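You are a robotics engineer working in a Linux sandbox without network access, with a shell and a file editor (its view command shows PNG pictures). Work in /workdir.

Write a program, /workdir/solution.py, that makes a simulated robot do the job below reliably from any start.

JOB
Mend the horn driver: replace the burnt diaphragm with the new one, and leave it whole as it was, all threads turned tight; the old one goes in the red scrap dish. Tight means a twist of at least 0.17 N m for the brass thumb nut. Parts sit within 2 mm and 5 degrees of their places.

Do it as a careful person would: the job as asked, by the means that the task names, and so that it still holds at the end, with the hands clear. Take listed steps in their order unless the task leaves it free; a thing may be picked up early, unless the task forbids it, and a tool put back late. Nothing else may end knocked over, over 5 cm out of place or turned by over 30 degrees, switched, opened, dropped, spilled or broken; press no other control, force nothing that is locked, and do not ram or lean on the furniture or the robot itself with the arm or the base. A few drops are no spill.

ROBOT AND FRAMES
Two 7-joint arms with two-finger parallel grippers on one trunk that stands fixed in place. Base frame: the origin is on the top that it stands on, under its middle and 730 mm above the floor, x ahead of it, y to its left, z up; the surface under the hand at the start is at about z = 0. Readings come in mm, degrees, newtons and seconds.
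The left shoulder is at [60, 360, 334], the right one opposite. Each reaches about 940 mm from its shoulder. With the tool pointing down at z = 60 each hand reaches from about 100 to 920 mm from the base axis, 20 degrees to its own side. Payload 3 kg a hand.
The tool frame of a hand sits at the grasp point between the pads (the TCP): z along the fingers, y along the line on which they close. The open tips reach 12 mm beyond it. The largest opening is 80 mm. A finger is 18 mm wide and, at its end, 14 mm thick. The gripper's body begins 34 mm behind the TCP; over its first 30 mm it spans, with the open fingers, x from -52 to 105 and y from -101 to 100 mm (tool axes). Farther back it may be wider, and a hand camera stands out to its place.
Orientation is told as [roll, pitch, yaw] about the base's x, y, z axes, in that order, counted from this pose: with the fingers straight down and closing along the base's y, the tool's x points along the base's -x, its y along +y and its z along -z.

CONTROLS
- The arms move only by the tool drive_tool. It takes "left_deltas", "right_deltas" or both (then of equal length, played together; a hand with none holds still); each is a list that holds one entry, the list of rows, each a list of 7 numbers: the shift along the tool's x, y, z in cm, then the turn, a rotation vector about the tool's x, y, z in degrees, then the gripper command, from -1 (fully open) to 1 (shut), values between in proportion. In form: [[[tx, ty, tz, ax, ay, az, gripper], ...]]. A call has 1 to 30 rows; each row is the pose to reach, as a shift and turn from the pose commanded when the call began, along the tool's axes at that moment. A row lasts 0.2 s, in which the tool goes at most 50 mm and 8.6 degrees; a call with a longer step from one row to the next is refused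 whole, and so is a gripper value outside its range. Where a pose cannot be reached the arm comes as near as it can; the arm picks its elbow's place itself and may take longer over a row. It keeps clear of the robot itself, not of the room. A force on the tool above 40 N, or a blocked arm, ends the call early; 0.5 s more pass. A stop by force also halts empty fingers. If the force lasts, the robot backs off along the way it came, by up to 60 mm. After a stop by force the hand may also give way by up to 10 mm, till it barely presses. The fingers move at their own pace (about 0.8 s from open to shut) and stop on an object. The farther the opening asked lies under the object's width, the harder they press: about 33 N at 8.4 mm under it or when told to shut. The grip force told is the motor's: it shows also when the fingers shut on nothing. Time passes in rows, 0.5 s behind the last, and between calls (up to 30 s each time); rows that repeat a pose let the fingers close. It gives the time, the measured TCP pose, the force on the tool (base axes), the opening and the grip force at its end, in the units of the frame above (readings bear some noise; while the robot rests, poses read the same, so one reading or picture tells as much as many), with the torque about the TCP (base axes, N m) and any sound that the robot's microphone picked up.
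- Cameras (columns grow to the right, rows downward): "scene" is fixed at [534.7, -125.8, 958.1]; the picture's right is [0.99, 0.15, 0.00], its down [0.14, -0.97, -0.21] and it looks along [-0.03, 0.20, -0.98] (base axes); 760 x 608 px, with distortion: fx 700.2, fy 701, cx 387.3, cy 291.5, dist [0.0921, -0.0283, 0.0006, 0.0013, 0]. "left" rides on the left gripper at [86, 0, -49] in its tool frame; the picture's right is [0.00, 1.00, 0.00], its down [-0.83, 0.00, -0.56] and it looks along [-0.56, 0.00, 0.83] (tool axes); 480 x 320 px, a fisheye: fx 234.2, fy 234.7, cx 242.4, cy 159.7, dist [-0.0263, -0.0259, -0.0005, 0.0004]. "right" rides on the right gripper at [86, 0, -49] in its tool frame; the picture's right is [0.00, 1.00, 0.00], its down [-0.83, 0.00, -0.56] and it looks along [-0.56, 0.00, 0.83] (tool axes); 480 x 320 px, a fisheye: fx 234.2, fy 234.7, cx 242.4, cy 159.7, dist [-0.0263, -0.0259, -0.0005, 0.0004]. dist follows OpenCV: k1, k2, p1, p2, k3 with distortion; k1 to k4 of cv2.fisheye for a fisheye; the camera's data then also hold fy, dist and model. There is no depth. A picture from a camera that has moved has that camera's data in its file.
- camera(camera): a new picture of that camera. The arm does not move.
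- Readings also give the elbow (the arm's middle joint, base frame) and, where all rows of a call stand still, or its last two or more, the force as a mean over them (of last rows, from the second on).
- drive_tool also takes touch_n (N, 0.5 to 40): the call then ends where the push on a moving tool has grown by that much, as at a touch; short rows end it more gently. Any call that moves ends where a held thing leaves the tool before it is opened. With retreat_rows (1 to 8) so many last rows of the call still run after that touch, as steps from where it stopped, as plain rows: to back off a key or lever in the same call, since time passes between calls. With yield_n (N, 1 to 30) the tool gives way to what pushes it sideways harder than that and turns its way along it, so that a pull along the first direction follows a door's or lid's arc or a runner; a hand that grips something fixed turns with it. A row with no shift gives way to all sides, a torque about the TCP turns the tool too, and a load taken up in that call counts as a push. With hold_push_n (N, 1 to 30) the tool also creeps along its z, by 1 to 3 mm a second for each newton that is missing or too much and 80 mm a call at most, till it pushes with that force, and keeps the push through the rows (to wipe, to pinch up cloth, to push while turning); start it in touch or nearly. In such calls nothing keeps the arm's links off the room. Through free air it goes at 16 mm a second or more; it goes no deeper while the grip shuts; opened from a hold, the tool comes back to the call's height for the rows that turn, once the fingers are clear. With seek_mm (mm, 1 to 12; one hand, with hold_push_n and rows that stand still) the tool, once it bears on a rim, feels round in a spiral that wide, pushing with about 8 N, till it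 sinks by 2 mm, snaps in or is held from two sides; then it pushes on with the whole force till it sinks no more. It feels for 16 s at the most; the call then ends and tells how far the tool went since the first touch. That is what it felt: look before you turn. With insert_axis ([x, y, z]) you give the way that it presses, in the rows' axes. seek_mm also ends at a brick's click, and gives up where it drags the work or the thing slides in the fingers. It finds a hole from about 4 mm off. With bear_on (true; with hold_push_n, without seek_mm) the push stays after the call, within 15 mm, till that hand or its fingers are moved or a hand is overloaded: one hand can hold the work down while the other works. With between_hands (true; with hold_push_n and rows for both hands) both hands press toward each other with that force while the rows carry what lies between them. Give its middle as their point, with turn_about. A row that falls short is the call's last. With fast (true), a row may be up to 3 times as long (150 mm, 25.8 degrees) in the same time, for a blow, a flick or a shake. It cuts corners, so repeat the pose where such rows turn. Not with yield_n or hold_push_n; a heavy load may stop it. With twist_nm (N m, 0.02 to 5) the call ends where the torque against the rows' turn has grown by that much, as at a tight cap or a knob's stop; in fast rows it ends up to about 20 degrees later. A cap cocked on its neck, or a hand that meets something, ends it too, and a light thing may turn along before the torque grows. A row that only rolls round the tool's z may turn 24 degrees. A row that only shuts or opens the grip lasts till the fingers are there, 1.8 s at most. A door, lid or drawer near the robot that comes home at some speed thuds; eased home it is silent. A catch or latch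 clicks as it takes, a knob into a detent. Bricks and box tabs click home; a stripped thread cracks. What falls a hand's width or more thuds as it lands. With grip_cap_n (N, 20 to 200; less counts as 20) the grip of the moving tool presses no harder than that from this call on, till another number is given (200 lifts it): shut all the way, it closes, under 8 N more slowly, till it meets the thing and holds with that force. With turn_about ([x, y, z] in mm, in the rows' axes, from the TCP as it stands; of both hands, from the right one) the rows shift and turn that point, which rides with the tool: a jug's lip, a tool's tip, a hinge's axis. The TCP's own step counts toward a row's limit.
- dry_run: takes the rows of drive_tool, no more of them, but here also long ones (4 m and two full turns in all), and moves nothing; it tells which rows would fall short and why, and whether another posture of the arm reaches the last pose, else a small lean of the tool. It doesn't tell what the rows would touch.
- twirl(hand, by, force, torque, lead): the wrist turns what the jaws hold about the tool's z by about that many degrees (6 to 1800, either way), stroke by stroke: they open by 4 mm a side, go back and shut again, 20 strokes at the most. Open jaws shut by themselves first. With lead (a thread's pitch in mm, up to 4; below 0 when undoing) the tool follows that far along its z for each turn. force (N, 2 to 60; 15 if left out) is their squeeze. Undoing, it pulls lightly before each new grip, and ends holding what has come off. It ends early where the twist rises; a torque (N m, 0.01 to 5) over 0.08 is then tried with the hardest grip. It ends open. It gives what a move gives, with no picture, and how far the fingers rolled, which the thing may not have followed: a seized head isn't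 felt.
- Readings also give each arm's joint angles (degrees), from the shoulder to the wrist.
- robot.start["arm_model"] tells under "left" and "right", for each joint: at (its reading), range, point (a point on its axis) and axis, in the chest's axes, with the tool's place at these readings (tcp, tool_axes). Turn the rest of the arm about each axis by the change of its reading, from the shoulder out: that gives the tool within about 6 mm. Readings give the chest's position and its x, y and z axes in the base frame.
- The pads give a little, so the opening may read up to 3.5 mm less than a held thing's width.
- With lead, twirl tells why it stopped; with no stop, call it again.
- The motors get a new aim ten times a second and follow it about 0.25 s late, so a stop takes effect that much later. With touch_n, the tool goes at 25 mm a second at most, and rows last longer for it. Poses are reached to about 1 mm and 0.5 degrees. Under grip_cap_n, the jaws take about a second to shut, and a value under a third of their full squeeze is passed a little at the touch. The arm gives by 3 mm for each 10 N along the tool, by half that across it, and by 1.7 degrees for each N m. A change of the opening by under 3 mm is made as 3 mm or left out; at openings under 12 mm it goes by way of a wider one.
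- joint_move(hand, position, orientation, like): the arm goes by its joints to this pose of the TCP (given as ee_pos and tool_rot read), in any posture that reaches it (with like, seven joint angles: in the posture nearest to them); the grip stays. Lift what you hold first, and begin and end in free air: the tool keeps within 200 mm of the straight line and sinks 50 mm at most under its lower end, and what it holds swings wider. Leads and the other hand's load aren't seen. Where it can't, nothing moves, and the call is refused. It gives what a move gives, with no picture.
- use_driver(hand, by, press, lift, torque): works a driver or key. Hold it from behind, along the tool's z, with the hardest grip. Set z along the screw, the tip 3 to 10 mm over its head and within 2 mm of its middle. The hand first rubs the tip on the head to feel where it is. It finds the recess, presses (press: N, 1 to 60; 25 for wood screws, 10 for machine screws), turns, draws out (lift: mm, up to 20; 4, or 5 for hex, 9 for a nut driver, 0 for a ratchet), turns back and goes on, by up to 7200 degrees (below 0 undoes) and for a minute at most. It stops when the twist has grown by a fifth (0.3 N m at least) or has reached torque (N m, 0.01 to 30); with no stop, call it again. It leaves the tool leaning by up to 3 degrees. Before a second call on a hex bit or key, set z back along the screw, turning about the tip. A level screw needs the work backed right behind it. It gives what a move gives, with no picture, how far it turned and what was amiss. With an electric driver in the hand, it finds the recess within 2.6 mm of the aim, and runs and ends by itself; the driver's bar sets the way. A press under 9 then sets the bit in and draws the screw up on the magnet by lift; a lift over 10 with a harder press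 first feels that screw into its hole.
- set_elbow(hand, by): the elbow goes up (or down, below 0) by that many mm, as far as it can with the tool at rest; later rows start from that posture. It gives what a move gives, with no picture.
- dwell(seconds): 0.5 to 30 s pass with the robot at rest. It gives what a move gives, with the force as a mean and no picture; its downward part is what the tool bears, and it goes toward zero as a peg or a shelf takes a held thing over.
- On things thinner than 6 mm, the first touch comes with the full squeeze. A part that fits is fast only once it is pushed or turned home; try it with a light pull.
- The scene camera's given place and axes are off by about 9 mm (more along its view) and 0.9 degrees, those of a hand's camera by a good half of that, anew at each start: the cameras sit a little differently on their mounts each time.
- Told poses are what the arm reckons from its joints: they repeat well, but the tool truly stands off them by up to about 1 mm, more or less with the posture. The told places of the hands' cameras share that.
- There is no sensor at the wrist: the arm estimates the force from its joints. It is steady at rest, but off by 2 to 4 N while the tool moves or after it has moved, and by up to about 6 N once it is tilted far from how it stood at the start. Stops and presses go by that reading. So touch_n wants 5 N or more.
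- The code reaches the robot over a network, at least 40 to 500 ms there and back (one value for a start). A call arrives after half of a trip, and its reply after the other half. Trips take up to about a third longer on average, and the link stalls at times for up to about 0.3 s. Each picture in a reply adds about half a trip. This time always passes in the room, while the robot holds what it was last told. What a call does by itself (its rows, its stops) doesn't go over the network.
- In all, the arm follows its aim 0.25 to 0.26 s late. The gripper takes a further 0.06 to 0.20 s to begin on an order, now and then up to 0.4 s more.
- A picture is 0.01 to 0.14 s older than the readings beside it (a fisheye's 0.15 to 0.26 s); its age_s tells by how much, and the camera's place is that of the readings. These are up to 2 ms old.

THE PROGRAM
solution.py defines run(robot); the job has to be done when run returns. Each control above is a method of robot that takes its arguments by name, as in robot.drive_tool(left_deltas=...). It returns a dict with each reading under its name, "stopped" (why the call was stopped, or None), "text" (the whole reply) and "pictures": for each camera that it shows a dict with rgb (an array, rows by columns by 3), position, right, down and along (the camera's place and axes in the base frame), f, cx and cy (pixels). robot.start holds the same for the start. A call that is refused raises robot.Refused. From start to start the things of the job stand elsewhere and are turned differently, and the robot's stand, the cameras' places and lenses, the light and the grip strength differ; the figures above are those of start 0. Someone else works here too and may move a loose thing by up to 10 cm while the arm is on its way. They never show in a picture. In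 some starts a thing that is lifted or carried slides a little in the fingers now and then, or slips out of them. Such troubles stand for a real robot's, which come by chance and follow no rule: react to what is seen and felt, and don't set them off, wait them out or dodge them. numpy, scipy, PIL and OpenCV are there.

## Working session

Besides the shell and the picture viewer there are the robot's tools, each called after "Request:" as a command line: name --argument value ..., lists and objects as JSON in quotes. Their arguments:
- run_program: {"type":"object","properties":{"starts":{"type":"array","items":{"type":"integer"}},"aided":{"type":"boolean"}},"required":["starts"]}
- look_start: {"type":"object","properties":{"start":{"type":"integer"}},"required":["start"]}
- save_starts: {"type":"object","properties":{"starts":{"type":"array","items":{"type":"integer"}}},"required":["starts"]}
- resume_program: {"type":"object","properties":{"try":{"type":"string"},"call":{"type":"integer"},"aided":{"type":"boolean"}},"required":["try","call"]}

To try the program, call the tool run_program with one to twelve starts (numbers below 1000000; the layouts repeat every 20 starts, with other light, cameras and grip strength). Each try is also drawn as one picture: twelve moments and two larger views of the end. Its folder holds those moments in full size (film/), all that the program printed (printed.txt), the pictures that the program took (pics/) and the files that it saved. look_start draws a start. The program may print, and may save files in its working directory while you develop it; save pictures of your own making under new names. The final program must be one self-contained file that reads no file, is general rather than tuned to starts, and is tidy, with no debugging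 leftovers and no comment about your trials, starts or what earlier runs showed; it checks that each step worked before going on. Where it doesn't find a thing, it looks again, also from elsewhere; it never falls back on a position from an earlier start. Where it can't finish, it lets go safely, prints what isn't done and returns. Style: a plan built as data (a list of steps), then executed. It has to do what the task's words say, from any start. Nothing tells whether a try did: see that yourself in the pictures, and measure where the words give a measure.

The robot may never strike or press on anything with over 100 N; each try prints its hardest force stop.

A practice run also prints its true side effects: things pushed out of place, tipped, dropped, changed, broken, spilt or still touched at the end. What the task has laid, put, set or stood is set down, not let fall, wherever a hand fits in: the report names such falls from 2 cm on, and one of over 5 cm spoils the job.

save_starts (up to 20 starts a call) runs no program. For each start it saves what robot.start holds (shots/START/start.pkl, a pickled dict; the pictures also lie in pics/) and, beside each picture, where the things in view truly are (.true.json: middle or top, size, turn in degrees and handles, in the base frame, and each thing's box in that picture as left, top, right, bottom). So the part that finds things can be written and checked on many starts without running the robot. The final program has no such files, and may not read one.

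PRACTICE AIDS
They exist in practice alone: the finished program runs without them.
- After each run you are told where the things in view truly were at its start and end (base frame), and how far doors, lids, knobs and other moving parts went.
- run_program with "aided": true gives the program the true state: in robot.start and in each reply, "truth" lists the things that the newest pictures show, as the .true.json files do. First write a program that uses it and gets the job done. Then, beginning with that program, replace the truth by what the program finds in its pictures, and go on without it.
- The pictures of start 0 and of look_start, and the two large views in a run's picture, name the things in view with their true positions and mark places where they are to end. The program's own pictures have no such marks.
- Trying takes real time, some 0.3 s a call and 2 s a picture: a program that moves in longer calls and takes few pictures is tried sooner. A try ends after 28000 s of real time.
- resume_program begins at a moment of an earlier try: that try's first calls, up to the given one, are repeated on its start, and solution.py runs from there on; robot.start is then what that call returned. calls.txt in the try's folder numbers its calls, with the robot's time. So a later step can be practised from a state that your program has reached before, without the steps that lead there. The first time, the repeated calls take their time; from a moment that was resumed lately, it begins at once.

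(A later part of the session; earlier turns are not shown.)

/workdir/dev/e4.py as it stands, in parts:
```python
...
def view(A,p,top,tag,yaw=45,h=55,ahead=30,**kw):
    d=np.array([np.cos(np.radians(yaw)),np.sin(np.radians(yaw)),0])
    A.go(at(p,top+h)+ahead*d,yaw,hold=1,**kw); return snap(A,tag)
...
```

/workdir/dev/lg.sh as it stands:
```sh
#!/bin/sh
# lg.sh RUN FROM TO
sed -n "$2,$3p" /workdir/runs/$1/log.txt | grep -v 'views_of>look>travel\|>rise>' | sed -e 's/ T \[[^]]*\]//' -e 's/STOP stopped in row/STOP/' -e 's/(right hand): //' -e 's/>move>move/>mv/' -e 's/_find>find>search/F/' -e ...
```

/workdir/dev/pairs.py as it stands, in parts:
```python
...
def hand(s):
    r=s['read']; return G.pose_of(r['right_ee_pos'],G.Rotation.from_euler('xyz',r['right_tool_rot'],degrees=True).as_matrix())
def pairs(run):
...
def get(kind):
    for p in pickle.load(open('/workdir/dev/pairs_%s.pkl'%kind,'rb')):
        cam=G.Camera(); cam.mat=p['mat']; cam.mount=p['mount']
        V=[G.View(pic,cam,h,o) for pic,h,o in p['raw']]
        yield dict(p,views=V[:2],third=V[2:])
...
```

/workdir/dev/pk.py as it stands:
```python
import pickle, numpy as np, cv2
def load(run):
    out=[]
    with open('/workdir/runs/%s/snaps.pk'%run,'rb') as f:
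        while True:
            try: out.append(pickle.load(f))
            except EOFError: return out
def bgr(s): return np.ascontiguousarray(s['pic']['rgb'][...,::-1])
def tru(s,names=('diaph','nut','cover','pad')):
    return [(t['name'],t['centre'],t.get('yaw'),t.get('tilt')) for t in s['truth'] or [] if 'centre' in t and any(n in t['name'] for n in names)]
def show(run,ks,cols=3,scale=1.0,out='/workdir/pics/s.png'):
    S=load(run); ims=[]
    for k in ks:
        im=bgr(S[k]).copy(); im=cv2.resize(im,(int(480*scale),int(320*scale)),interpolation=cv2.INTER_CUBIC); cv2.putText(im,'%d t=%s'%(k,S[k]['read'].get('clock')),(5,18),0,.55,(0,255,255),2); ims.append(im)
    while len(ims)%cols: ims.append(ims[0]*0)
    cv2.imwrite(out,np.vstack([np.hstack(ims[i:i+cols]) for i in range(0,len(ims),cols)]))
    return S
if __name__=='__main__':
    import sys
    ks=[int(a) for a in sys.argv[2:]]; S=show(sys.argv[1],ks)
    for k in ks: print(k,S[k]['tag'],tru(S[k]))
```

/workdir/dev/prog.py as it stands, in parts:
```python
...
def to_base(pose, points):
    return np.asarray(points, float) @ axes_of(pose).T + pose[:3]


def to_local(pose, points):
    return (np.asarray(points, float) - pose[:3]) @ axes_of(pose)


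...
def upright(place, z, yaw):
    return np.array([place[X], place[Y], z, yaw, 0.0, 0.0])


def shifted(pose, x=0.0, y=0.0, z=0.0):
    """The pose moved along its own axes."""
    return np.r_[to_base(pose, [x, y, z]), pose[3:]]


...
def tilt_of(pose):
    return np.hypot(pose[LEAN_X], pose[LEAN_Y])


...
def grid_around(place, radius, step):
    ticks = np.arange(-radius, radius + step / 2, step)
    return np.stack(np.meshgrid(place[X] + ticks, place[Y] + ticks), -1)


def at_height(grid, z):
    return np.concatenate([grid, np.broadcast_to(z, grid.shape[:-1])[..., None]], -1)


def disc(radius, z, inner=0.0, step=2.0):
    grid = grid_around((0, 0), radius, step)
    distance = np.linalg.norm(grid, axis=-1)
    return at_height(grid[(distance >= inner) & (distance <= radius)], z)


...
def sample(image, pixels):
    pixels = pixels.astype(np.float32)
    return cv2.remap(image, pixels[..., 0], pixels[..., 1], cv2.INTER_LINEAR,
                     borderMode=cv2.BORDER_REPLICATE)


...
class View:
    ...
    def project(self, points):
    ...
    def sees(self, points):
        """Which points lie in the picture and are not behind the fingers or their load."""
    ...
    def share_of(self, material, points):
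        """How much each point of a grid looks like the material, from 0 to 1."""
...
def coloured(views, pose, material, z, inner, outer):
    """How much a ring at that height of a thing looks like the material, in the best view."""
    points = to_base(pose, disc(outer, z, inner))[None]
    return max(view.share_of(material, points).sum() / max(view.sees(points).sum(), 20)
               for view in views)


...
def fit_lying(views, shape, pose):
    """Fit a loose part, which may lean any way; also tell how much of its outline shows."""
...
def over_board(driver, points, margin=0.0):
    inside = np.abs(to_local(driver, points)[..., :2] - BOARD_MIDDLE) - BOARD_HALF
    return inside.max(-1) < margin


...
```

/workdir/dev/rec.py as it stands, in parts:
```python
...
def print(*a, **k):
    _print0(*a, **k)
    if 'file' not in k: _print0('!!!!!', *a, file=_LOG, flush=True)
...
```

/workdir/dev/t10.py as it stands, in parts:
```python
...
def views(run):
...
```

View /workdir/pics/s.png

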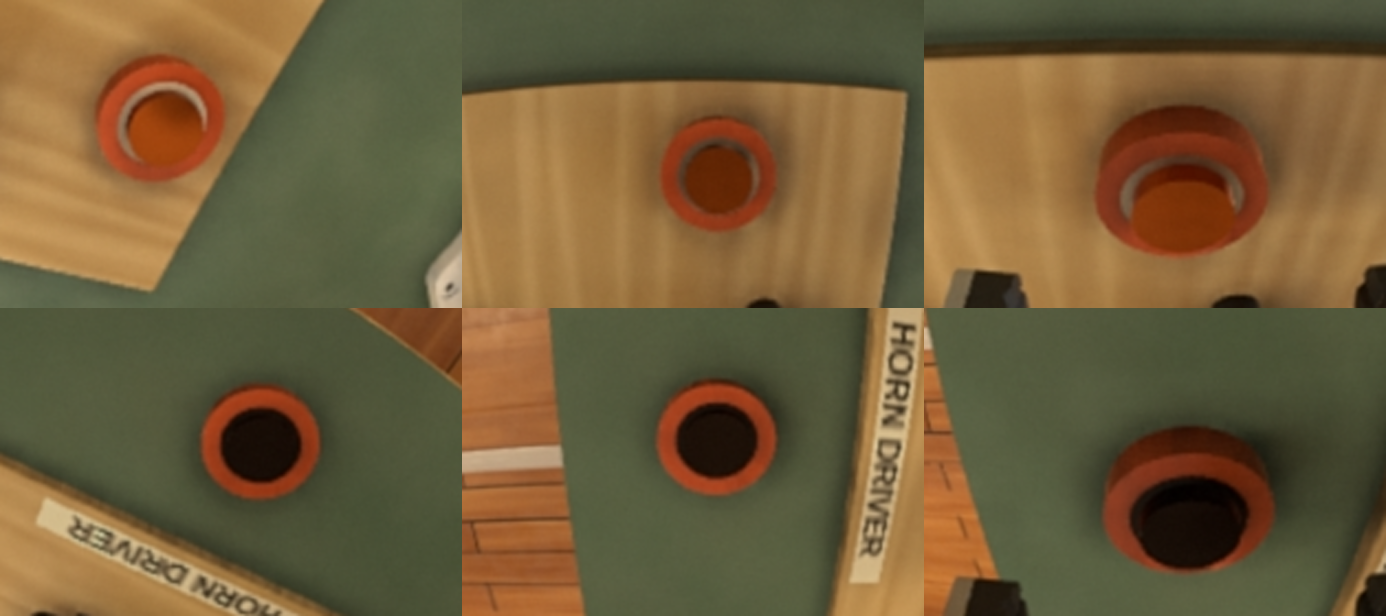

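```bash
cd /workdir/dev; ./lg.sh 016_start61 1 200 220 | grep -A10 '^21 t' | sed -e 's/scenario>//' -e 's/turn_over>//' | cut -c1-150 | sed -n '3,9p'; cat pairs.py; cat > t39.py <<'E'
import pairs,t10,numpy as np,prog as G,pickle
np.set_printoptions(precision=2,suppress=True,linewidth=170)
def ringlight(v,pose,r,z):
    a=np.linspace(0,2*np.pi,36,endpoint=False); p=G.to_base(pose,np.c_[r*np.cos(a),r*np.sin(a),0*a+z])[None]
    return G.sample(v.channels['light'],v.project(p))[0]
M={'NUT':((5.2,17),(9,14)),'PAD':((11,15),(17,12)),'COVER':((25,24),(20,24)),'DIAPHRAGM':((5,23),(19,17))}
def cue(kind,views,pose):
    a,b=M[kind]; r=[np.median(ringlight(v,pose,*a)-ringlight(v,pose,*b)) for v in views]
    t=[np.median(G.sample(v.tones,v.project(G.to_base(pose,G.disc(9,23))[None]))[0],0) for v in views]
    return np.r_[r,np.mean(t,0)] if kind=='DIAPHRAGM' else np.array(r)
inv={'NUT':[('015_start61',4,(537,-115,0)),('012_start53',10,(408,-109,9)),('013_start66',78,(405,6,79)),('013_start66',84,(390,-20,79))],
 'PAD':[('015_start61',12,(467,-185,0))],'COVER':[('015_start61',21,(312,-135,9))],'DIAPHRAGM':[('016_start61',5,(231,-138,9)),('016_start61',16,(538,-114,0))]}
for kind in M:
    K=getattr(G,kind); R=[]
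    for p in pairs.get(kind):
        c=np.array(p['true']['centre'])
        if p['true']['tilt']>90: continue
        pose,share=G.fit_lying(p['views'],K.lying_shape,G.upright(c+(5,-4,0),c[2]-K.height/2,45))
        R.append(np.r_[cue(kind,p['views'],pose),G.to_base(pose,(0,0,K.height/2))[2]-c[2]-p['driver'][2],G.tilt_of(pose)-p['true']['tilt']])
    R=np.array(R); print(kind,len(R),'upright\n',np.percentile(R,[0,10,50,90,100],axis=0))
    for run,k,c in inv[kind]:
        S,V=t10.views(run); vs=[V[k],V[k+1]]
        pose,share=G.fit_lying(vs,K.lying_shape,G.upright(c,c[2],45)); print('  inv',run,k,pose,round(share,2),cue(kind,vs,pose),round(G.coloured(vs,pose,*K.shape.patches[0][:4]),2))
E
python t39.py
```

```text
23 t 440.9 swing joint_move left [559.0, 106.0, 299.8] [-90.0, -44.9, 0.0] op 60.0 j [-50.9, 24.0, 60.9, 130.1, 83.3, 68.8, -97.4] None
24 t 442.5 move 5  [558.9, -9.8, 299.3] [-89.9, -44.8, -0.1] F [2.0, -0.8, 2.9] op 60.0 0.1 j [124, 91, 56, -100]  
25 t 445.8 move 13 {t12} [559.0, -44.5, 299.1] [-89.9, -44.8, -0.1] F [1.7, -0.3, 3.9] op 60.0 0.1 j [121, 93, 52, -101]  
26 t 447.7 jaws 1 {g21.0} [559.1, -44.6, 298.9] [-89.9, -44.8, -0.1] F [1.4, -0.2, 3.5] op 42.3 17.7 j [121, 93, 52, -101]  
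27 t 448.8 jaws 1  [559.0, -64.6, 299.7] [89.9, 45.1, -0.1] F [0.6, 0.7, -3.0] op 59.7 0.0 j [129, 82, 58, -8]  
28 t 451.9 mv 12  [559.4, -214.8, 299.6] [90.0, 45.1, -0.1] F [1.2, 0.6, -2.2] op 59.7 0.0 j [131, 70, 74, -4]  
29 t 454.8 swing joint_move right [479.8, -480.1, 300.4] [0.3, 0.0, 0.2] op 59.7 j [-20.5, -16.9, 4.3, 141.9, 1.9, 55.1, -17.6] None
"""all recorded view pairs aimed at a part -> pairs_<kind>.pkl"""
import pk,numpy as np,sys,pickle,glob,os
import prog as G
KIND={'new diaphragm':'DIAPHRAGM','burnt diaphragm':'DIAPHRAGM','felt pad':'PAD','driver cover':'COVER','brass thumb nut':'NUT'}
def hand(s):
    r=s['read']; return G.pose_of(r['right_ee_pos'],G.Rotation.from_euler('xyz',r['right_tool_rot'],degrees=True).as_matrix())
def pairs(run):
    S=pk.load(run); out=[]; k=0; cam=G.Camera()
    for s in S[1:7]: G.View(s['pic'],cam)
    while k<len(S)-1:
        a,b=S[k],S[k+1]
        if 'views_of' in a['tag'] and a['tag']==b['tag'] and 'find>' in a['tag'] and a['truth']:
            h=hand(b); aim=G.shifted(G.upright(h,0,h[3]),x=-30)
            ts=[t for t in b['truth'] if t['name'] in KIND and G.apart(t['centre'],aim)<20]
            if ts:
                t=max(ts,key=lambda t:t['centre'][2])
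                third=[S[k+2]] if k+2<len(S) and 'reach_for' in S[k+2]['tag'] else []
                out.append(dict(run=run,k=k,name=t['name'],kind=KIND[t['name']],true=t,raw=[(s['pic'],hand(s),s['read']['right_opening']) for s in [a,b]+third],mat=cam.mat,driver=b['driver'],mount=b['mount'],tdriver=[u for u in b['truth'] if 'magnet' in u['name']]))
            k+=2
        else: k+=1
    return out
def get(kind):
    for p in pickle.load(open('/workdir/dev/pairs_%s.pkl'%kind,'rb')):
        cam=G.Camera(); cam.mat=p['mat']; cam.mount=p['mount']
        V=[G.View(pic,cam,h,o) for pic,h,o in p['raw']]
        yield dict(p,views=V[:2],third=V[2:])
if __name__=='__main__':
    P=[p for pat in sys.argv[1:] for r in sorted(glob.glob('/workdir/runs/'+pat)) for p in pairs(os.path.basename(r))]
    for k in set(KIND.values()):
        Q=[p for p in P if p['kind']==k]; print(k,len(Q)); pickle.dump(Q,open('pairs_%s.pkl'%k,'wb'))
NUT 103 upright
 [[-0.02 -0.04 -0.92  0.12]
 [ 0.   -0.01 -0.36  0.46]
 [ 0.03  0.02  0.04  1.09]
 [ 0.07  0.07  0.34  1.86]
 [ 0.12  0.24  0.66  3.72]]
  inv 015_start61 4 [ 537.33 -115.77   -2.98   45.     -1.48   -1.02] 0.92 [0.09 0.04] 0.99
  inv 012_start53 10 [ 407.62 -108.12    6.61   45.      2.94    2.95] 0.92 [0.13 0.13] 0.98
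  inv 013_start66 78 [405.42   6.08  78.06  45.   -10.41   2.27] 0.7 [-0.14  0.  ] 0.94
  inv 013_start66 84 [389.56 -19.98  75.95  45.    -2.27   2.94] 0.68 [0.03 0.08] 0.93
PAD 30 upright
 [[-0.02 -0.01 -7.97  0.21]
 [-0.01 -0.01 -3.03  1.13]
 [-0.01 -0.   -0.86  4.11]
 [-0.    0.   -0.42 10.22]
 [ 0.    0.01 -0.37 13.45]]
  inv 015_start61 12 [ 467.03 -185.98   -2.26   45.      4.74    2.32] 0.94 [0.1  0.08] 1.0
COVER 28 upright
 [[-0.01 -0.01 -0.66  0.09]
 [ 0.   -0.01 -0.55  0.2 ]
 [ 0.02  0.01 -0.22  0.52]
 [ 0.04  0.02  0.2   1.04]
 [ 0.04  0.07  0.63 14.77]]
  inv 015_start61 21 [ 312.43 -136.46    8.62   44.57    0.77    0.61] 0.96 [1.02 0.95] 1.0
DIAPHRAGM 49 upright
 [[-1.42 -1.58 -0.08 -0.27 -1.93 -1.9  -3.84]
 [-1.37 -1.48  0.06 -0.21 -1.87 -1.25 -2.53]
 [-1.12 -1.34  0.14 -0.17 -1.69 -0.74  1.64]
 [ 0.28  0.04  0.24 -0.11 -0.34 -0.18  3.72]
 [ 0.34  0.13  0.31 -0.08 -0.01  0.49  5.86]]
  inv 016_start61 5 [ 228.77 -142.74    2.49   45.     -0.07    0.1 ] 0.95 [-0.17 -0.42  0.57  0.94 -0.63] 0.71
  inv 016_start61 16 [ 538.16 -115.33   -5.76   45.     -1.13   -0.72] 0.86 [-1.5  -1.42  0.19 -0.04 -1.77] 0.81
```

```bash
cd /workdir/dev; cat > t40.py <<'E'
import t10,glob,os,numpy as np,prog as G,cv2
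np.set_printoptions(precision=2,suppress=True,linewidth=170)
K={'near nut':G.NUT,'far nut':G.NUT,'cover':G.COVER,'felt pad':G.PAD,'burnt diaphragm':G.DIAPHRAGM,'new diaphragm':G.DIAPHRAGM}
def stat(view,pose,mat,radius):
    grid=G.grid_around((0,0),radius,2.0); pts=G.to_base(pose,G.at_height(grid,0))
    other=(view.sees(pts)-view.share_of(mat,pts))*(np.linalg.norm(grid,axis=-1)<=radius)
    return cv2.blur(other,(5,5)).max(), other.sum()/(np.linalg.norm(grid,axis=-1)<=radius).sum()
R=[]
for r in sorted(glob.glob('../runs/008_*')+glob.glob('../runs/01[123]_*')):
    run=os.path.basename(r); S,V=t10.views(run)
    for s in S:
        if 'lay_aside' not in s['tag']: continue
        v=V[s['k']]; kind=K[s['held'][0]]; h=G.shifted(G.upright(v.hand,0,v.hand[3]),x=-30)
        on=G.over_board(s['driver'],h[:3]); spot=G.upright(h,s['driver'][2]+(9 if on else 0),s['driver'][3])
        st=np.max([stat(v,G.shifted(spot,x,y),'wood' if on else 'mat',rad+8) for x,y,rad,_,_ in kind.solids],0)
        R.append((st[0],st[1],run,s['k'],s['held'][0],G.to_local(s['driver'],spot[:3])[:2].round()))
print(len(R),np.percentile([r[0] for r in R],[50,75,90]))
for r in sorted(R,key=lambda r:-r[0])[:26]: print('%.2f %.2f'%r[:2],*r[2:])
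E
python t40.py
```

```text
367 [0.   0.01 1.  ]
1.00 0.21 008_start24 22 cover [-166.  -61.]
1.00 0.58 008_start24 23 cover [194. -62.]
1.00 0.89 008_start24 24 cover [195.  25.]
1.00 1.00 008_start24 25 cover [165.  19.]
1.00 0.61 008_start24 28 cover [195. -62.]
1.00 0.90 008_start24 29 cover [195.  26.]
1.00 1.00 008_start24 30 cover [166.  21.]
1.00 0.56 008_start24 33 cover [194. -63.]
1.00 0.87 008_start24 34 cover [194.  24.]
1.00 1.00 008_start24 35 cover [165.  19.]
1.00 0.63 008_start24 38 cover [196. -62.]
1.00 0.91 008_start24 39 cover [196.  26.]
1.00 1.00 008_start24 40 cover [166.  20.]
1.00 0.61 008_start24 43 cover [195. -61.]
1.00 0.91 008_start24 44 cover [196.  26.]
1.00 1.00 008_start24 45 cover [166.  21.]
1.00 0.59 008_start24 48 cover [194. -62.]
1.00 0.89 008_start24 49 cover [194.  25.]
1.00 1.00 008_start24 50 cover [165.  20.]
1.00 1.00 011_start32 20 cover [120.  35.]
1.00 0.09 011_start32 23 cover [ 101. -165.]
1.00 1.00 011_start32 26 cover [119.  34.]
1.00 0.09 011_start32 29 cover [ 101. -165.]
1.00 1.00 011_start32 32 cover [120.  34.]
1.00 0.08 011_start32 35 cover [ 100. -165.]
1.00 1.00 011_start32 38 cover [121.  35.]
```

```bash
cd /workdir; ls; ls dev; wc -l dev/p1_vision.py dev/p2_job.py; cat dev/p1_vision.py
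```

```text
__pycache__
dev
pics
runs
shots
solution.py
start0
base.py
build.sh
cal1.py
cal2.py
cal3.py
chroma.py
col.py
draw.py
e1.py
e2.py
e3.py
e4.py
e5.py
e6.py
ed.py
lg.sh
mkexp.py
mock.py
mounts.pkl
mounts2.pkl
moved.py
p1_v011.bak
p1_v013.bak
p1_vision.py
p2_job.py
p2_v011.bak
p2_v013.bak
pairs.py
pairs_COVER.pkl
pairs_DIAPHRAGM.pkl
pairs_NUT.pkl
pairs_PAD.pkl
pk.py
prog.py
prog_old.py
rec.py
sheet.py
short.sh
snaps.py
t1.py
t10.py
t11.py
t2.py
t20.py
t21.py
t22.py
t23.py
t24.py
t25.py
t26.py
t27.py
t28.py
t29.py
t3.py
t30.py
t31.py
t32.py
t33.py
t34.py
t35.py
t36.py
t37.py
t38.py
t39.py
t4.py
t40.py
t5.py
t6.py
t7.py
t8.py
t9.py
tones.pkl
vis0.py
x1.py
x2.py
  580 dev/p1_vision.py
  758 dev/p2_job.py
 1338 total
"""Replace the burnt diaphragm of the horn driver, working with the right hand.

Lengths are in mm, angles in degrees. A pose is [x, y, z, yaw, lean_x, lean_y]:
a place, a turn about the upright axis, then a lean (a rotation vector about the
base's x and y). A part's pose is that of the middle of its foot; the hand's is
that of its grasp point, with x ahead (away from its camera), y along the jaws
and z up.
"""
from dataclasses import dataclass, replace

import cv2
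import numpy as np
from scipy.optimize import least_squares
from scipy.spatial.transform import Rotation

X, Y, Z, YAW, LEAN_X, LEAN_Y = range(6)
TOOL_AXES = np.diag([-1.0, 1.0, -1.0])


class Trouble(Exception):
    """Something did not go as planned; the step may be tried again."""


# ---------------------------------------------------------------- geometry

def axes_of(pose):
    lean = Rotation.from_rotvec([pose[LEAN_X], pose[LEAN_Y], 0], degrees=True)
    return (lean * Rotation.from_euler("z", pose[YAW], degrees=True)).as_matrix()


def to_base(pose, points):
    return np.asarray(points, float) @ axes_of(pose).T + pose[:3]


def to_local(pose, points):
    return (np.asarray(points, float) - pose[:3]) @ axes_of(pose)


def pose_of(place, axes):
    up = axes[:, Z]
    side = np.hypot(up[X], up[Y]) + 1e-9
    lean = np.array([-up[Y], up[X], 0]) * np.degrees(np.arctan2(side, up[Z])) / side
    level = Rotation.from_rotvec(-lean, degrees=True).as_matrix() @ axes
    return np.r_[place, np.degrees(np.arctan2(level[Y, X], level[X, X])), lean[:2]]


def seen_from(frame, pose):
    """The pose in the frame of another."""
    return pose_of(to_local(frame, pose[:3]), axes_of(frame).T @ axes_of(pose))


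def carried(frame, pose):
    """The pose in the base frame of a thing that has the given one in another frame."""
    result = pose_of(to_base(frame, pose[:3]), axes_of(frame) @ axes_of(pose))
    return turned_to(result, nearest_turn(result[YAW], frame[YAW] + pose[YAW], 360))


def upright(place, z, yaw):
    return np.array([place[X], place[Y], z, yaw, 0.0, 0.0])


def shifted(pose, x=0.0, y=0.0, z=0.0):
    """The pose moved along its own axes."""
    return np.r_[to_base(pose, [x, y, z]), pose[3:]]


def raised(pose, z):
    return np.r_[pose[:2], z, pose[3:]]


def pitched(pose, angle):
    """The pose leant about its own y."""
    return carried(pose, np.array([0, 0, 0, 0, 0, angle], float))


def turned_to(pose, yaw):
    return np.r_[pose[:3], yaw, pose[4:]]


def apart(a, b):
    return np.hypot(a[X] - b[X], a[Y] - b[Y])


def tilt_of(pose):
    return np.hypot(pose[LEAN_X], pose[LEAN_Y])


def nearest_turn(yaw, wanted, period):
    return wanted + (yaw - wanted + period / 2) % period - period / 2


def grid_around(place, radius, step):
    ticks = np.arange(-radius, radius + step / 2, step)
    return np.stack(np.meshgrid(place[X] + ticks, place[Y] + ticks), -1)


def at_height(grid, z):
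    return np.concatenate([grid, np.broadcast_to(z, grid.shape[:-1])[..., None]], -1)


def disc(radius, z, inner=0.0, step=2.0):
    grid = grid_around((0, 0), radius, step)
    distance = np.linalg.norm(grid, axis=-1)
    return at_height(grid[(distance >= inner) & (distance <= radius)], z)


# ---------------------------------------------------------------- the things

# A colour is told by three tones: log(R/G), log(G/B) and log brightness.
WOOD_OVER_MAT = np.array([0.35, 0.20, 0.37])
GREY_TONES = np.array([-0.135, -0.25])
# The span of each tone for each material, counted from the board's wood. Two reds differ
# most in a fourth number: the first tone less the second.
MATERIALS = {
    "wood": ((-0.08, 0.08), (-0.12, 0.15), (-1.0, 1.0)),
    "mat": ((-0.60, -0.26), (-0.45, -0.05), (-1.5, 1.0)),
    "brass": ((-0.10, 0.35), (0.28, 2.00), (-2.0, 1.0)),
    "ring": ((0.27, 0.90), (-0.25, 0.45), (-1.5, 1.0), (0.26, 0.65)),
    "dish": ((0.33, 1.30), (-0.50, 0.08), (-1.8, 1.0), (0.65, 2.00)),
    "felt": ((-0.21, -0.06), (-0.36, -0.14), (-0.6, 1.0)),
    "black": ((-0.28, 0.00), (-0.60, -0.17), (-3.0, -0.6)),
    "scorched": ((-0.40, 0.60), (-0.60, 0.40), (-4.0, -1.15)),
    "paper": ((-0.22, -0.04), (-0.40, -0.10), (-0.9, 1.0)),
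    "grey": ((-0.26, -0.04), (-0.60, -0.15), (-3.0, 1.0)),
}


@dataclass(frozen=True)
class Shape:
    """What a thing looks like, in its own frame."""
    patches: tuple      # rings of colour: material, z, inner and outer radius, weight
    rims: tuple = ()    # round edges: x, y, radius, z, side seen, channel, its sign inside
    solids: tuple = ()  # cylinders that hide edges: x, y, radius, bottom, top
    period: float = 0   # the turn after which it looks the same; 0 if it is round
    least: float = 0.4  # the colour score from which a place is worth a closer look

    @property
    def core(self):
        return replace(self, rims=tuple(rim for rim in self.rims if rim[:2] == (0, 0)), period=0)


@dataclass(frozen=True)
class Kind:
    """A loose part: its looks, how it is held and where it sits in the driver."""
    shape: Shape
    radius: float
    height: float
    grip_z: float        # the grasp point over its foot
    seat_z: float        # its foot over the table when it rests in the driver
    entry_z: float       # its foot where it first meets the driver
    squash: float = 0.0  # how far a soft part gives in the grip
    play: float = 0.0    # how far it can lie off the middle of its seat
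    top_rims: tuple = () # rims to go by on the bench, where shadow swallows its lower edge

    @property
    def solids(self):
        return self.shape.solids or ((0, 0, self.radius, 0, self.height),)

    @property
    def lying_shape(self):
        return replace(self.shape, rims=self.top_rims or self.shape.rims)


BOARD_TOP, BOARD_HALF, BOARD_MIDDLE = 9.0, (275.0, 110.0), (0.0, -5.0)
DISH_FLOOR, DISH_RIM, DISH_HALF = 13.0, 31.0, (47.5, 65.0)
PLATE_TOP, COVER_TOP, STUD_TOP, STUD_X = 55.0, 79.0, 92.0, 39.0
BASE_TOP, BASE_HALF, LEAFLET_TOP = 17.0, 52.0, 265.0
THREAD_PITCH, THREAD_TURNS = 1.0, 6.0
STUDS = (-STUD_X, STUD_X)

MAGNET = Shape(
    patches=(("grey", PLATE_TOP, 25, 44, 0.5), ("wood", BOARD_TOP, 85, 100, 0.5)),
    rims=((0, 0, 48.1, 54.7, "all", "pale", 1),
          *((x, y, 2.75, 17.5, "all", "light", 1) for x in (-44, 44) for y in (-44, 44))),
    solids=((0, 0, 48, 17, PLATE_TOP), (0, 0, 27, PLATE_TOP, COVER_TOP),
            *((x, 0, 9, PLATE_TOP, COVER_TOP) for x in STUDS),
            *((x, 0, 12, COVER_TOP, 93) for x in STUDS)),
    period=90, least=0.65)
WHOLE_DRIVER = replace(
    MAGNET, period=180,
    rims=(*MAGNET.rims, (0, 0, 26.85, 78.7, "far", "light", -1),
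          *((x, 0, 12.2, 93, "far", "yellow", 1) for x in STUDS),
          *((x, 0, 3.25, 93, "all", "light", -1) for x in STUDS)))
DISH = Shape(patches=(("dish", 22, 26, 42, 1.0), ("dish", 22, 88, 98, -1.0)), least=0.5)

NUT = Kind(
    Shape(patches=(("brass", 10, 4, 11, 1.0), ("brass", 10, 19, 25, -1.0)),
          rims=((0, 0, 12.15, 14, "far", "yellow", 1), (0, 0, 3.15, 14, "all", "light", -1),
                (0, 0, 12.0, 3, "near", "yellow", 1)), least=0.3),
    radius=12.2, height=14, grip_z=14,
    seat_z=COVER_TOP + THREAD_PITCH * THREAD_TURNS, entry_z=STUD_TOP)
COVER = Kind(
    Shape(patches=(("black", 18, 0, 24, 1.0), ("black", 18, 36, 50, -1.0)),
          rims=((0, 0, 26.8, 24, "far", "light", -1), (0, 0, 26.8, 0, "near", "light", -1),
                *((x, 0, 8.85, 24, "far", "light", -1) for x in STUDS),
                *((x, 0, 8.85, 0, "near", "light", -1) for x in STUDS),
                *((x, 0, 3.2, 24, "all", "light", -1) for x in STUDS)),
          solids=((0, 0, 26.8, 0, 24.6),
                  *((x * k, 0, r, 0, 24.6) for x in STUDS for k, r in ((1, 8.8), (0.75, 8.5)))),
          period=180),
    radius=26.8, height=24, grip_z=18, seat_z=PLATE_TOP, entry_z=STUD_TOP)
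PAD = Kind(
    Shape(patches=(("felt", 9, 0, 17, 1.0), ("felt", 9, 26, 32, -0.6)),
          rims=((0, 0, 20, 12, "far", None, 1), (0, 0, 20, 3, "near", "tint", -1))),
    radius=20.1, height=12, grip_z=15.5, seat_z=63, entry_z=66, squash=16, play=2,
    top_rims=((0, 0, 20.1, 12, "all", "pale", 1),))
DIAPHRAGM = Kind(
    Shape(patches=(("ring", 13, 13, 21, 1.0), ("ring", 13, 29, 35, -1.0)),
          rims=((0, 0, 22, 17, "far", "warm", 1), (0, 0, 21.5, 6, "near", "warm", 1),
                (0, 0, 15.4, 17, "all", None, 1)), least=0.3),
    radius=22, height=17, grip_z=18.5, seat_z=49, entry_z=PLATE_TOP)

# The hand: how far its tips reach, and the edge of a tip as its camera sees it.
TIP_REACH = 12.0
FINGER_HALF, FINGER_THICK, TIP_EDGE_Z = 9.0, 14.0, -8.9
BODY_X, BODY_HALF, BODY_Z = (-105.0, 52.0), 101.0, 34.0


# ---------------------------------------------------------------- seeing

def sample(image, pixels):
    pixels = pixels.astype(np.float32)
    return cv2.remap(image, pixels[..., 0], pixels[..., 1], cv2.INTER_LINEAR,
                     borderMode=cv2.BORDER_REPLICATE)


class Camera:
    """What has been learnt about a camera: its true seat, and the green mat's colour in it."""

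    def __init__(self):
        self.mount = np.zeros(6)
        self.mat = None

    def balance(self, tones):
        """The tones counted from those of the board's wood."""
        some = tones[::3, ::3].reshape(-1, 3)
        if self.mat is None:
            lit = some[some[:, 2] > 3.3]
            green = lit[:, 1] - 2 * lit[:, 0]
            self.mat = np.median(lit[green > np.percentile(green, 85)], axis=0)
        for width in (0.10, 0.07, 0.07):
            alike = np.linalg.norm(some[:, :2] - self.mat[:2], axis=1) < width
            if alike.mean() > 0.03:
                self.mat = np.median(some[alike], axis=0)
        return (tones - self.mat - WOOD_OVER_MAT).astype(np.float32)


class View:
    """One picture; for the hand's camera, with the hand's pose, opening and load (kind, pose)."""

    def __init__(self, picture, camera, hand=None, opening=0.0, load=None):
        self.picture, self.camera = picture, camera
        self.hand, self.opening, self.load = hand, opening, load
        axes = np.array([picture["right"], picture["down"], picture["along"]], float).T
        self.axes = Rotation.from_matrix(axes).as_matrix()
        self.rgb = cv2.GaussianBlur(picture["rgb"].astype(np.float32), (0, 0), 0.6)
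        red, green, blue = np.log(self.rgb + 5).transpose(2, 0, 1)
        light = np.log(self.rgb.mean(2) + 5)
        self.tones = camera.balance(np.dstack([red - green, green - blue, light]))
        tint = np.linalg.norm(self.tones[..., :2] - GREY_TONES, axis=2).astype(np.float32)
        self.channels = {"yellow": green - blue, "warm": red - blue, "light": light,
                         "tint": tint, "pale": light - 4 * tint}

    def frame(self):
        mount = self.camera.mount
        turn = Rotation.from_rotvec(mount[3:], degrees=True).as_matrix()
        return self.picture["position"] + self.axes @ mount[:3], self.axes @ turn

    def project(self, points):
        eye, axes = self.frame()
        x, y, z = np.moveaxis((points - eye) @ axes, -1, 0)
        picture, k = self.picture, self.picture["dist"]
        if picture["model"] == "fisheye":
            side = np.hypot(x, y) + 1e-9
            angle = np.arctan2(side, z)
            gain = angle * np.polyval([k[3], k[2], k[1], k[0], 1], angle ** 2) / side
        else:
            gain = np.polyval([k[4], k[1], k[0], 1], np.minimum((x * x + y * y) / z ** 2, 1)) / z
        return np.stack([picture["cx"] + picture["f"] * gain * x,
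                         picture["cy"] + picture["fy"] * gain * y], -1)

    def sees(self, points):
        """Which points lie in the picture and are not behind the fingers or their load."""
        height, width = self.rgb.shape[:2]
        pixels = self.project(points)
        seen = np.all((pixels > 3) & (pixels < (width - 4, height - 4)), -1)
        if self.hand is None:
            return seen
        seen &= np.linalg.norm(pixels - (width / 2, height / 2), axis=-1) < 0.47 * width
        eye = to_local(self.hand, self.frame()[0])
        rays = to_local(self.hand, points) - eye

        def crossing(x):
            share = (x - eye[X]) / np.maximum(rays[..., X], 1e-6)
            return share < 1, eye[Y] + share * rays[..., Y], eye[Z] + share * rays[..., Z]

        for x in (-FINGER_HALF, FINGER_HALF):
            behind, y, z = crossing(x)
            seen &= ~(behind & (z > TIP_EDGE_Z - 2) & (np.abs(y) > self.opening / 2 - 1))
        seen &= crossing(0.0)[2] < 18
        if self.load is not None:
            kind, pose = self.load
            local, eye = to_local(pose, points).reshape(-1, 3), to_local(pose, self.frame()[0])
            for x, y, radius, bottom, top in kind.solids:
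                seen &= ~blocked(local, eye, (x, y, radius + 2, bottom - 7, top)).reshape(seen.shape)
        return seen

    def share_of(self, material, points):
        """How much each point of a grid looks like the material, from 0 to 1."""
        tones = sample(self.tones, self.project(points))
        low, high = np.array(MATERIALS[material]).T
        tones = np.dstack([tones, tones[..., 0] - tones[..., 1]])[..., :len(low)]
        inside = np.minimum(tones - low, high - tones) / (0.06, 0.08, 0.3, 0.08)[:len(low)]
        return (np.clip(inside + 0.5, 0, 1).prod(-1) * self.sees(points)).astype(np.float32)


def spots(views, shape, place, radius, levels):
    """Poses near the place where the colours suit a thing with its foot at one of the levels."""
    step = 2.0 if radius < 250 else 3.0
    grid = grid_around(place, radius + max(patch[3] for patch in shape.patches), step)
    scores = np.zeros((len(levels), *grid.shape[:2]), np.float32)
    for material, z, inner, outer, weight in shape.patches:
        distance = np.linalg.norm(grid_around((0, 0), step * np.ceil(outer / step), step), axis=-1)
        ring = ((distance >= inner) & (distance <= outer)).astype(np.float32)
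        for score, level in zip(scores, levels):
            share = np.mean([view.share_of(material, at_height(grid, level + z))
                             for view in views], axis=0)
            score += weight * cv2.filter2D(share, -1, ring / ring.sum())
    scores[:, np.linalg.norm(grid - place[:2], axis=-1) > radius] = 0
    found = []
    while scores.max() > shape.least and len(found) < 5:
        layer, row, column = np.unravel_index(scores.argmax(), scores.shape)
        found.append(upright(grid[row, column], levels[layer], place[YAW]))
        scores[:, np.linalg.norm(grid - grid[row, column], axis=-1) < 2 * shape.patches[0][3]] = 0
    return found


def coloured(views, pose, material, z, inner, outer):
    """How much a ring at that height of a thing looks like the material, in the best view."""
    points = to_base(pose, disc(outer, z, inner))[None]
    return max(view.share_of(material, points).sum() / max(view.sees(points).sum(), 20)
               for view in views)


def is_bare(view, pose, material, radius):
    """Whether next to nothing but the material shows round the place."""
    points = to_base(pose, disc(radius, 0))[None]
    return np.mean(view.sees(points) - view.share_of(material, points)) < 0.15


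def outline(shape, eye):
    """Points on the rims in sight from the eye, their outward normals and their rims' numbers."""
    points, normals, numbers = [], [], []
    for number, (x, y, radius, z, side, _, _) in enumerate(shape.rims):
        angles = np.linspace(0, 2 * np.pi, int(np.clip(2.5 * radius, 20, 90)), endpoint=False)
        normal = np.stack([np.cos(angles), np.sin(angles), 0 * angles], 1)
        point = np.array([x, y, z]) + radius * normal
        near = ((eye - point) * normal).sum(1) > 0
        keep = {"near": near, "far": ~near, "all": near | ~near}[side]
        beside = point + (0, 0, 1) if side == "all" else point + 0.8 * normal
        for solid in shape.solids:
            keep = keep & ~blocked(beside, eye, solid)
        points.append(point[keep])
        normals.append(normal[keep])
        numbers.append(np.full(keep.sum(), number))
    return np.concatenate(points), np.concatenate(normals), np.concatenate(numbers)


def blocked(points, eye, solid):
    x, y, radius, bottom, top = solid
    rays, start = eye - points, points[:, :2] - (x, y)
    low, high = (np.clip((z - points[:, Z]) / rays[:, Z], 0, 1) for z in (bottom, top))
    closest = -(start * rays[:, :2]).sum(1) / ((rays[:, :2] ** 2).sum(1) + 1e-9)
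    passing = start + np.clip(closest, low, high)[:, None] * rays[:, :2]
    return (np.linalg.norm(passing, axis=1) < radius) & (points[:, Z] < top - 0.5)


class Edges:
    """The edges that a picture shows within reach (in pixels) of where model points should be."""

    def __init__(self, view, pose, points, tangents, normals, cues, reach):
        self.view, self.points = view, points
        pixels = view.project(to_base(pose, points))
        along = view.project(to_base(pose, points + 0.1 * tangents)) - pixels
        along /= np.linalg.norm(along, axis=1)[:, None] + 1e-12
        across = along[:, ::-1] * (1, -1)
        outward = view.project(to_base(pose, points + 0.1 * normals)) - pixels
        across *= np.sign((outward * across).sum(1))[:, None]
        steps = np.arange(-reach - 3, reach + 3.25, 0.5)
        lines = pixels[:, None] + across[:, None] * steps[:, None]

        def profile(image, rows):
            return sum(sample(image, lines[rows] + k * along[rows, None]) for k in (-1, 0, 1)) / 3

        every = np.arange(len(points))
        slope = np.linalg.norm(np.gradient(profile(view.rgb, every), 0.5, axis=1), axis=2)
        contrast = slope / 60
        for name, image in view.channels.items():
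            rows = [row for row in every if cues[row][0] == name]
            if rows:
                values = profile(image, rows) * np.array([[cues[row][1]] for row in rows])
                contrast[rows, 2:-2] = values[:, :-4] - values[:, 4:]
        nearness = np.exp(-0.5 * (steps / (0.8 * reach)) ** 2) * (np.abs(steps) <= reach)
        best = np.clip((contrast * nearness).argmax(1), 6, len(steps) - 7)
        strength = contrast[every, best]
        window = np.arange(-2, 3)
        best = best + slope[every[:, None], best[:, None] + window].argmax(1) - 2
        peak = slope[every[:, None], best[:, None] + window]
        peak = peak - peak.min(1)[:, None] + 1e-6
        self.offsets = steps[best] + 0.5 * (peak @ window) / peak.sum(1)
        self.found, self.across = pixels + across * self.offsets[:, None], across
        self.weights = np.clip(strength / 0.15, 0, 1) * (strength > 0.05)

    def misfit(self, pose):
        gaps = self.view.project(to_base(pose, self.points)) - self.found
        return (gaps * self.across).sum(1) * self.weights

    def hits(self, within):
        return (np.abs(self.offsets) < within) & (self.weights > 0)


def edges_of(views, shape, pose, reach, pinch=1.0):
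    """The edges of a thing in each view that shows some of it; pinch narrows it along its y."""
    result = []
    for view in views:
        points, normals, numbers = outline(shape, to_local(pose, view.frame()[0]))
        tangents = np.cross((0, 0, 1), normals) * (1, pinch, 1)
        points = points * (1, pinch, 1)
        seen = view.sees(to_base(pose, points))
        if seen.any():
            cues = [shape.rims[number][5:] for number in numbers[seen]]
            result.append(
                Edges(view, pose, points[seen], tangents[seen], normals[seen], cues, reach))
    return result


def support(views, shape, pose, within=1.2, pinch=1.0):
    """The share of a thing's outline that shows where the pose puts it, in the poorest view."""
    edges = edges_of(views, shape, pose, within + 1, pinch)
    if len(edges) < len(views):
        return 0.0
    return min(each.hits(within).sum() / max(len(each.points), 30) for each in edges)


def solve(misfit, count, softness):
    """The change of so many numbers that makes the misfit least, heeding outliers little."""
    return least_squares(lambda change: np.r_[misfit(change), 0.01 * change], np.zeros(count),
                         loss="cauchy", f_scale=softness, max_nfev=12).x


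def changed(pose, free, change):
    pose = np.array(pose, float)
    pose[list(free)] += change
    return pose


def fit(views, shape, pose, free, reaches=(5, 3, 2)):
    """The pose that lays the thing's outline on the pictures; only the free numbers change."""
    for reach in reaches:
        edges = edges_of(views, shape, pose, reach)
        if edges:
            pose = changed(pose, free, solve(
                lambda change: np.concatenate(
                    [each.misfit(changed(pose, free, change)) for each in edges]),
                len(free), reach / 4))
    return pose


def fit_roughly(views, shape, pose, radius, rise):
    """The pose moved, by up to radius sideways and rise in height, to the strongest outline."""
    shifts = np.concatenate([disc(radius, z, step=1.5) for z in np.arange(-rise, rise + 1, 3.0)])
    scores = np.zeros(len(shifts))
    for view in views:
        points, normals, numbers = outline(shape, to_local(pose, view.frame()[0]))
        for number, (*_, channel, sign) in enumerate(shape.rims):
            rows = np.flatnonzero((numbers == number) & view.sees(to_base(pose, points)))[::2]
            if channel and rows.size:
                inside, outside = (
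                    sample(view.channels[channel], view.project(
                        to_base(pose, points[rows] + side * normals[rows]) + shifts[:, None]))
                    for side in (-1.3, 1.3))
                scores += np.tanh(sign * (inside - outside) / 0.15).sum(1)
    return np.r_[pose[:3] + shifts[scores.argmax()], pose[3:]]


def fit_middle(views, shape, pose, radius, rise):
    """Fit the place of a thing by the rims round its axis."""
    pose = fit_roughly(views, shape.core, pose, radius, rise)
    return fit(views, shape.core, pose, (X, Y, Z), (3, 2))


def fit_turn(views, shape, pose, radius, rise):
    """Fit a thing that is not round: first its middle, then its turn, then both."""
    pose = fit_middle(views, shape, pose, radius, rise)
    yaws = pose[YAW] + np.arange(-shape.period / 2, shape.period / 2, 3.0)
    pose[YAW] = max(yaws, key=lambda yaw: support(views, shape, turned_to(pose, yaw), 2.5))
    return fit(views, shape, pose, (X, Y, Z, YAW))


def fit_lying(views, shape, pose):
    """Fit a loose part, which may lean any way; also tell how much of its outline shows."""
    free = (X, Y, Z, LEAN_X, LEAN_Y) + ((YAW,) if shape.period else ())
    leans = [pose[4:]] + [25 * np.array([np.cos(a), np.sin(a)]) for a in np.arange(6) * np.pi / 3]
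    middle = to_base(pose, (0, 0, shape.patches[0][1]))
    best, best_support = pose, -1.0
    for lean in leans:
        guess = shifted(np.r_[middle, pose[YAW], lean], z=-shape.patches[0][1])
        guess = (fit_turn if shape.period else fit_roughly)(views, shape, guess, 10, 9)
        guess = fit(views, shape, guess, free)
        share = support(views, shape, guess)
        if share > best_support + 0.03:
            best, best_support = guess, share
        if best_support > 0.75:
            break
    return best, best_support


def tip_edges(view, reach):
    """The edges of both fingertips, which tie the camera to the hand."""
    points = np.array([(-FINGER_HALF, side * (view.opening / 2 + y), TIP_EDGE_Z)
                       for side in (-1, 1) for y in np.arange(3.0, 8.5, 0.5)])
    tangents, normals = (np.tile(axis, (len(points), 1)) for axis in ((0, 1, 0), (0, 0, -1)))
    return Edges(view, view.hand, points, tangents, normals, [("light", -1)] * len(points), reach)


def calibrate(views, poses):
    """Learn the hand camera's seat from views of the whole driver, each with its own fit."""
    camera, pose, free = views[0].camera, poses[0], (X, Y, Z, YAW)
    for reach in (None, 5, 3, 2, 2):
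        if reach is None:
            edges = [each for view, own in zip(views, poses)
                     for each in edges_of([view], WHOLE_DRIVER, own, 2)]
            tips = []
        else:
            edges = edges_of(views, WHOLE_DRIVER, pose, reach)
            tips = [tip_edges(view, 2 * reach) for view in views]
        mount = camera.mount

        def misfit(change):
            camera.mount = mount + change[4:]
            return np.concatenate([each.misfit(changed(pose, free, change[:4])) for each in edges]
                                  + [each.misfit(each.view.hand) for each in tips]
                                  + [0.05 * camera.mount, [0.3 * (pose[Z] + change[Z])]])

        change = solve(misfit, 10, (reach or 20) / 4)
        camera.mount, pose = mount + change[4:], changed(pose, free, change[:4])
    return pose


def dish_pose(view, place, level):
    """The dish as a whole red rectangle round the place, with y along its length; or None."""
    step, radius = 2.0, 150.0
    grid = at_height(grid_around(place, radius, step), level + DISH_RIM - 3)
    red = (view.share_of("dish", grid) > 0.4).astype(np.uint8)
    red = cv2.morphologyEx(red, cv2.MORPH_OPEN, np.ones((3, 3)))
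    contours, _ = cv2.findContours(red, cv2.RETR_EXTERNAL, cv2.CHAIN_APPROX_SIMPLE)
    if not contours:
        return None
    middle, size, angle = cv2.minAreaRect(max(contours, key=cv2.contourArea))
    if np.abs(np.sort(size) * step - 2 * np.array(DISH_HALF)).max() > 16:
        return None
    return upright(grid[0, 0, :2] + step * np.array(middle), level,
                   angle if size[0] < size[1] else angle + 90)


def tall_things(views, driver):
    """Points on what stands beside the board: the leaflet, which leans back from its foot."""
    step = 6.0
    grid = at_height(grid_around(driver, 450, step), driver[Z])
    paper = np.max([view.share_of("paper", grid) for view in views], axis=0) > 0.5
    paper = (paper & ~over_board(driver, grid, 25)).astype(np.uint8)
    paper = cv2.morphologyEx(paper, cv2.MORPH_OPEN, np.ones((3, 3)))
    paper = cv2.morphologyEx(paper, cv2.MORPH_CLOSE, np.ones((31, 31)))
    depth = step * cv2.distanceTransform(paper, cv2.DIST_L2, 3)
    return at_height(grid[..., :2], np.minimum(2.5 * depth, LEAFLET_TOP))[depth > 0]


def over_board(driver, points, margin=0.0):
    inside = np.abs(to_local(driver, points)[..., :2] - BOARD_MIDDLE) - BOARD_HALF
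    return inside.max(-1) < margin
```

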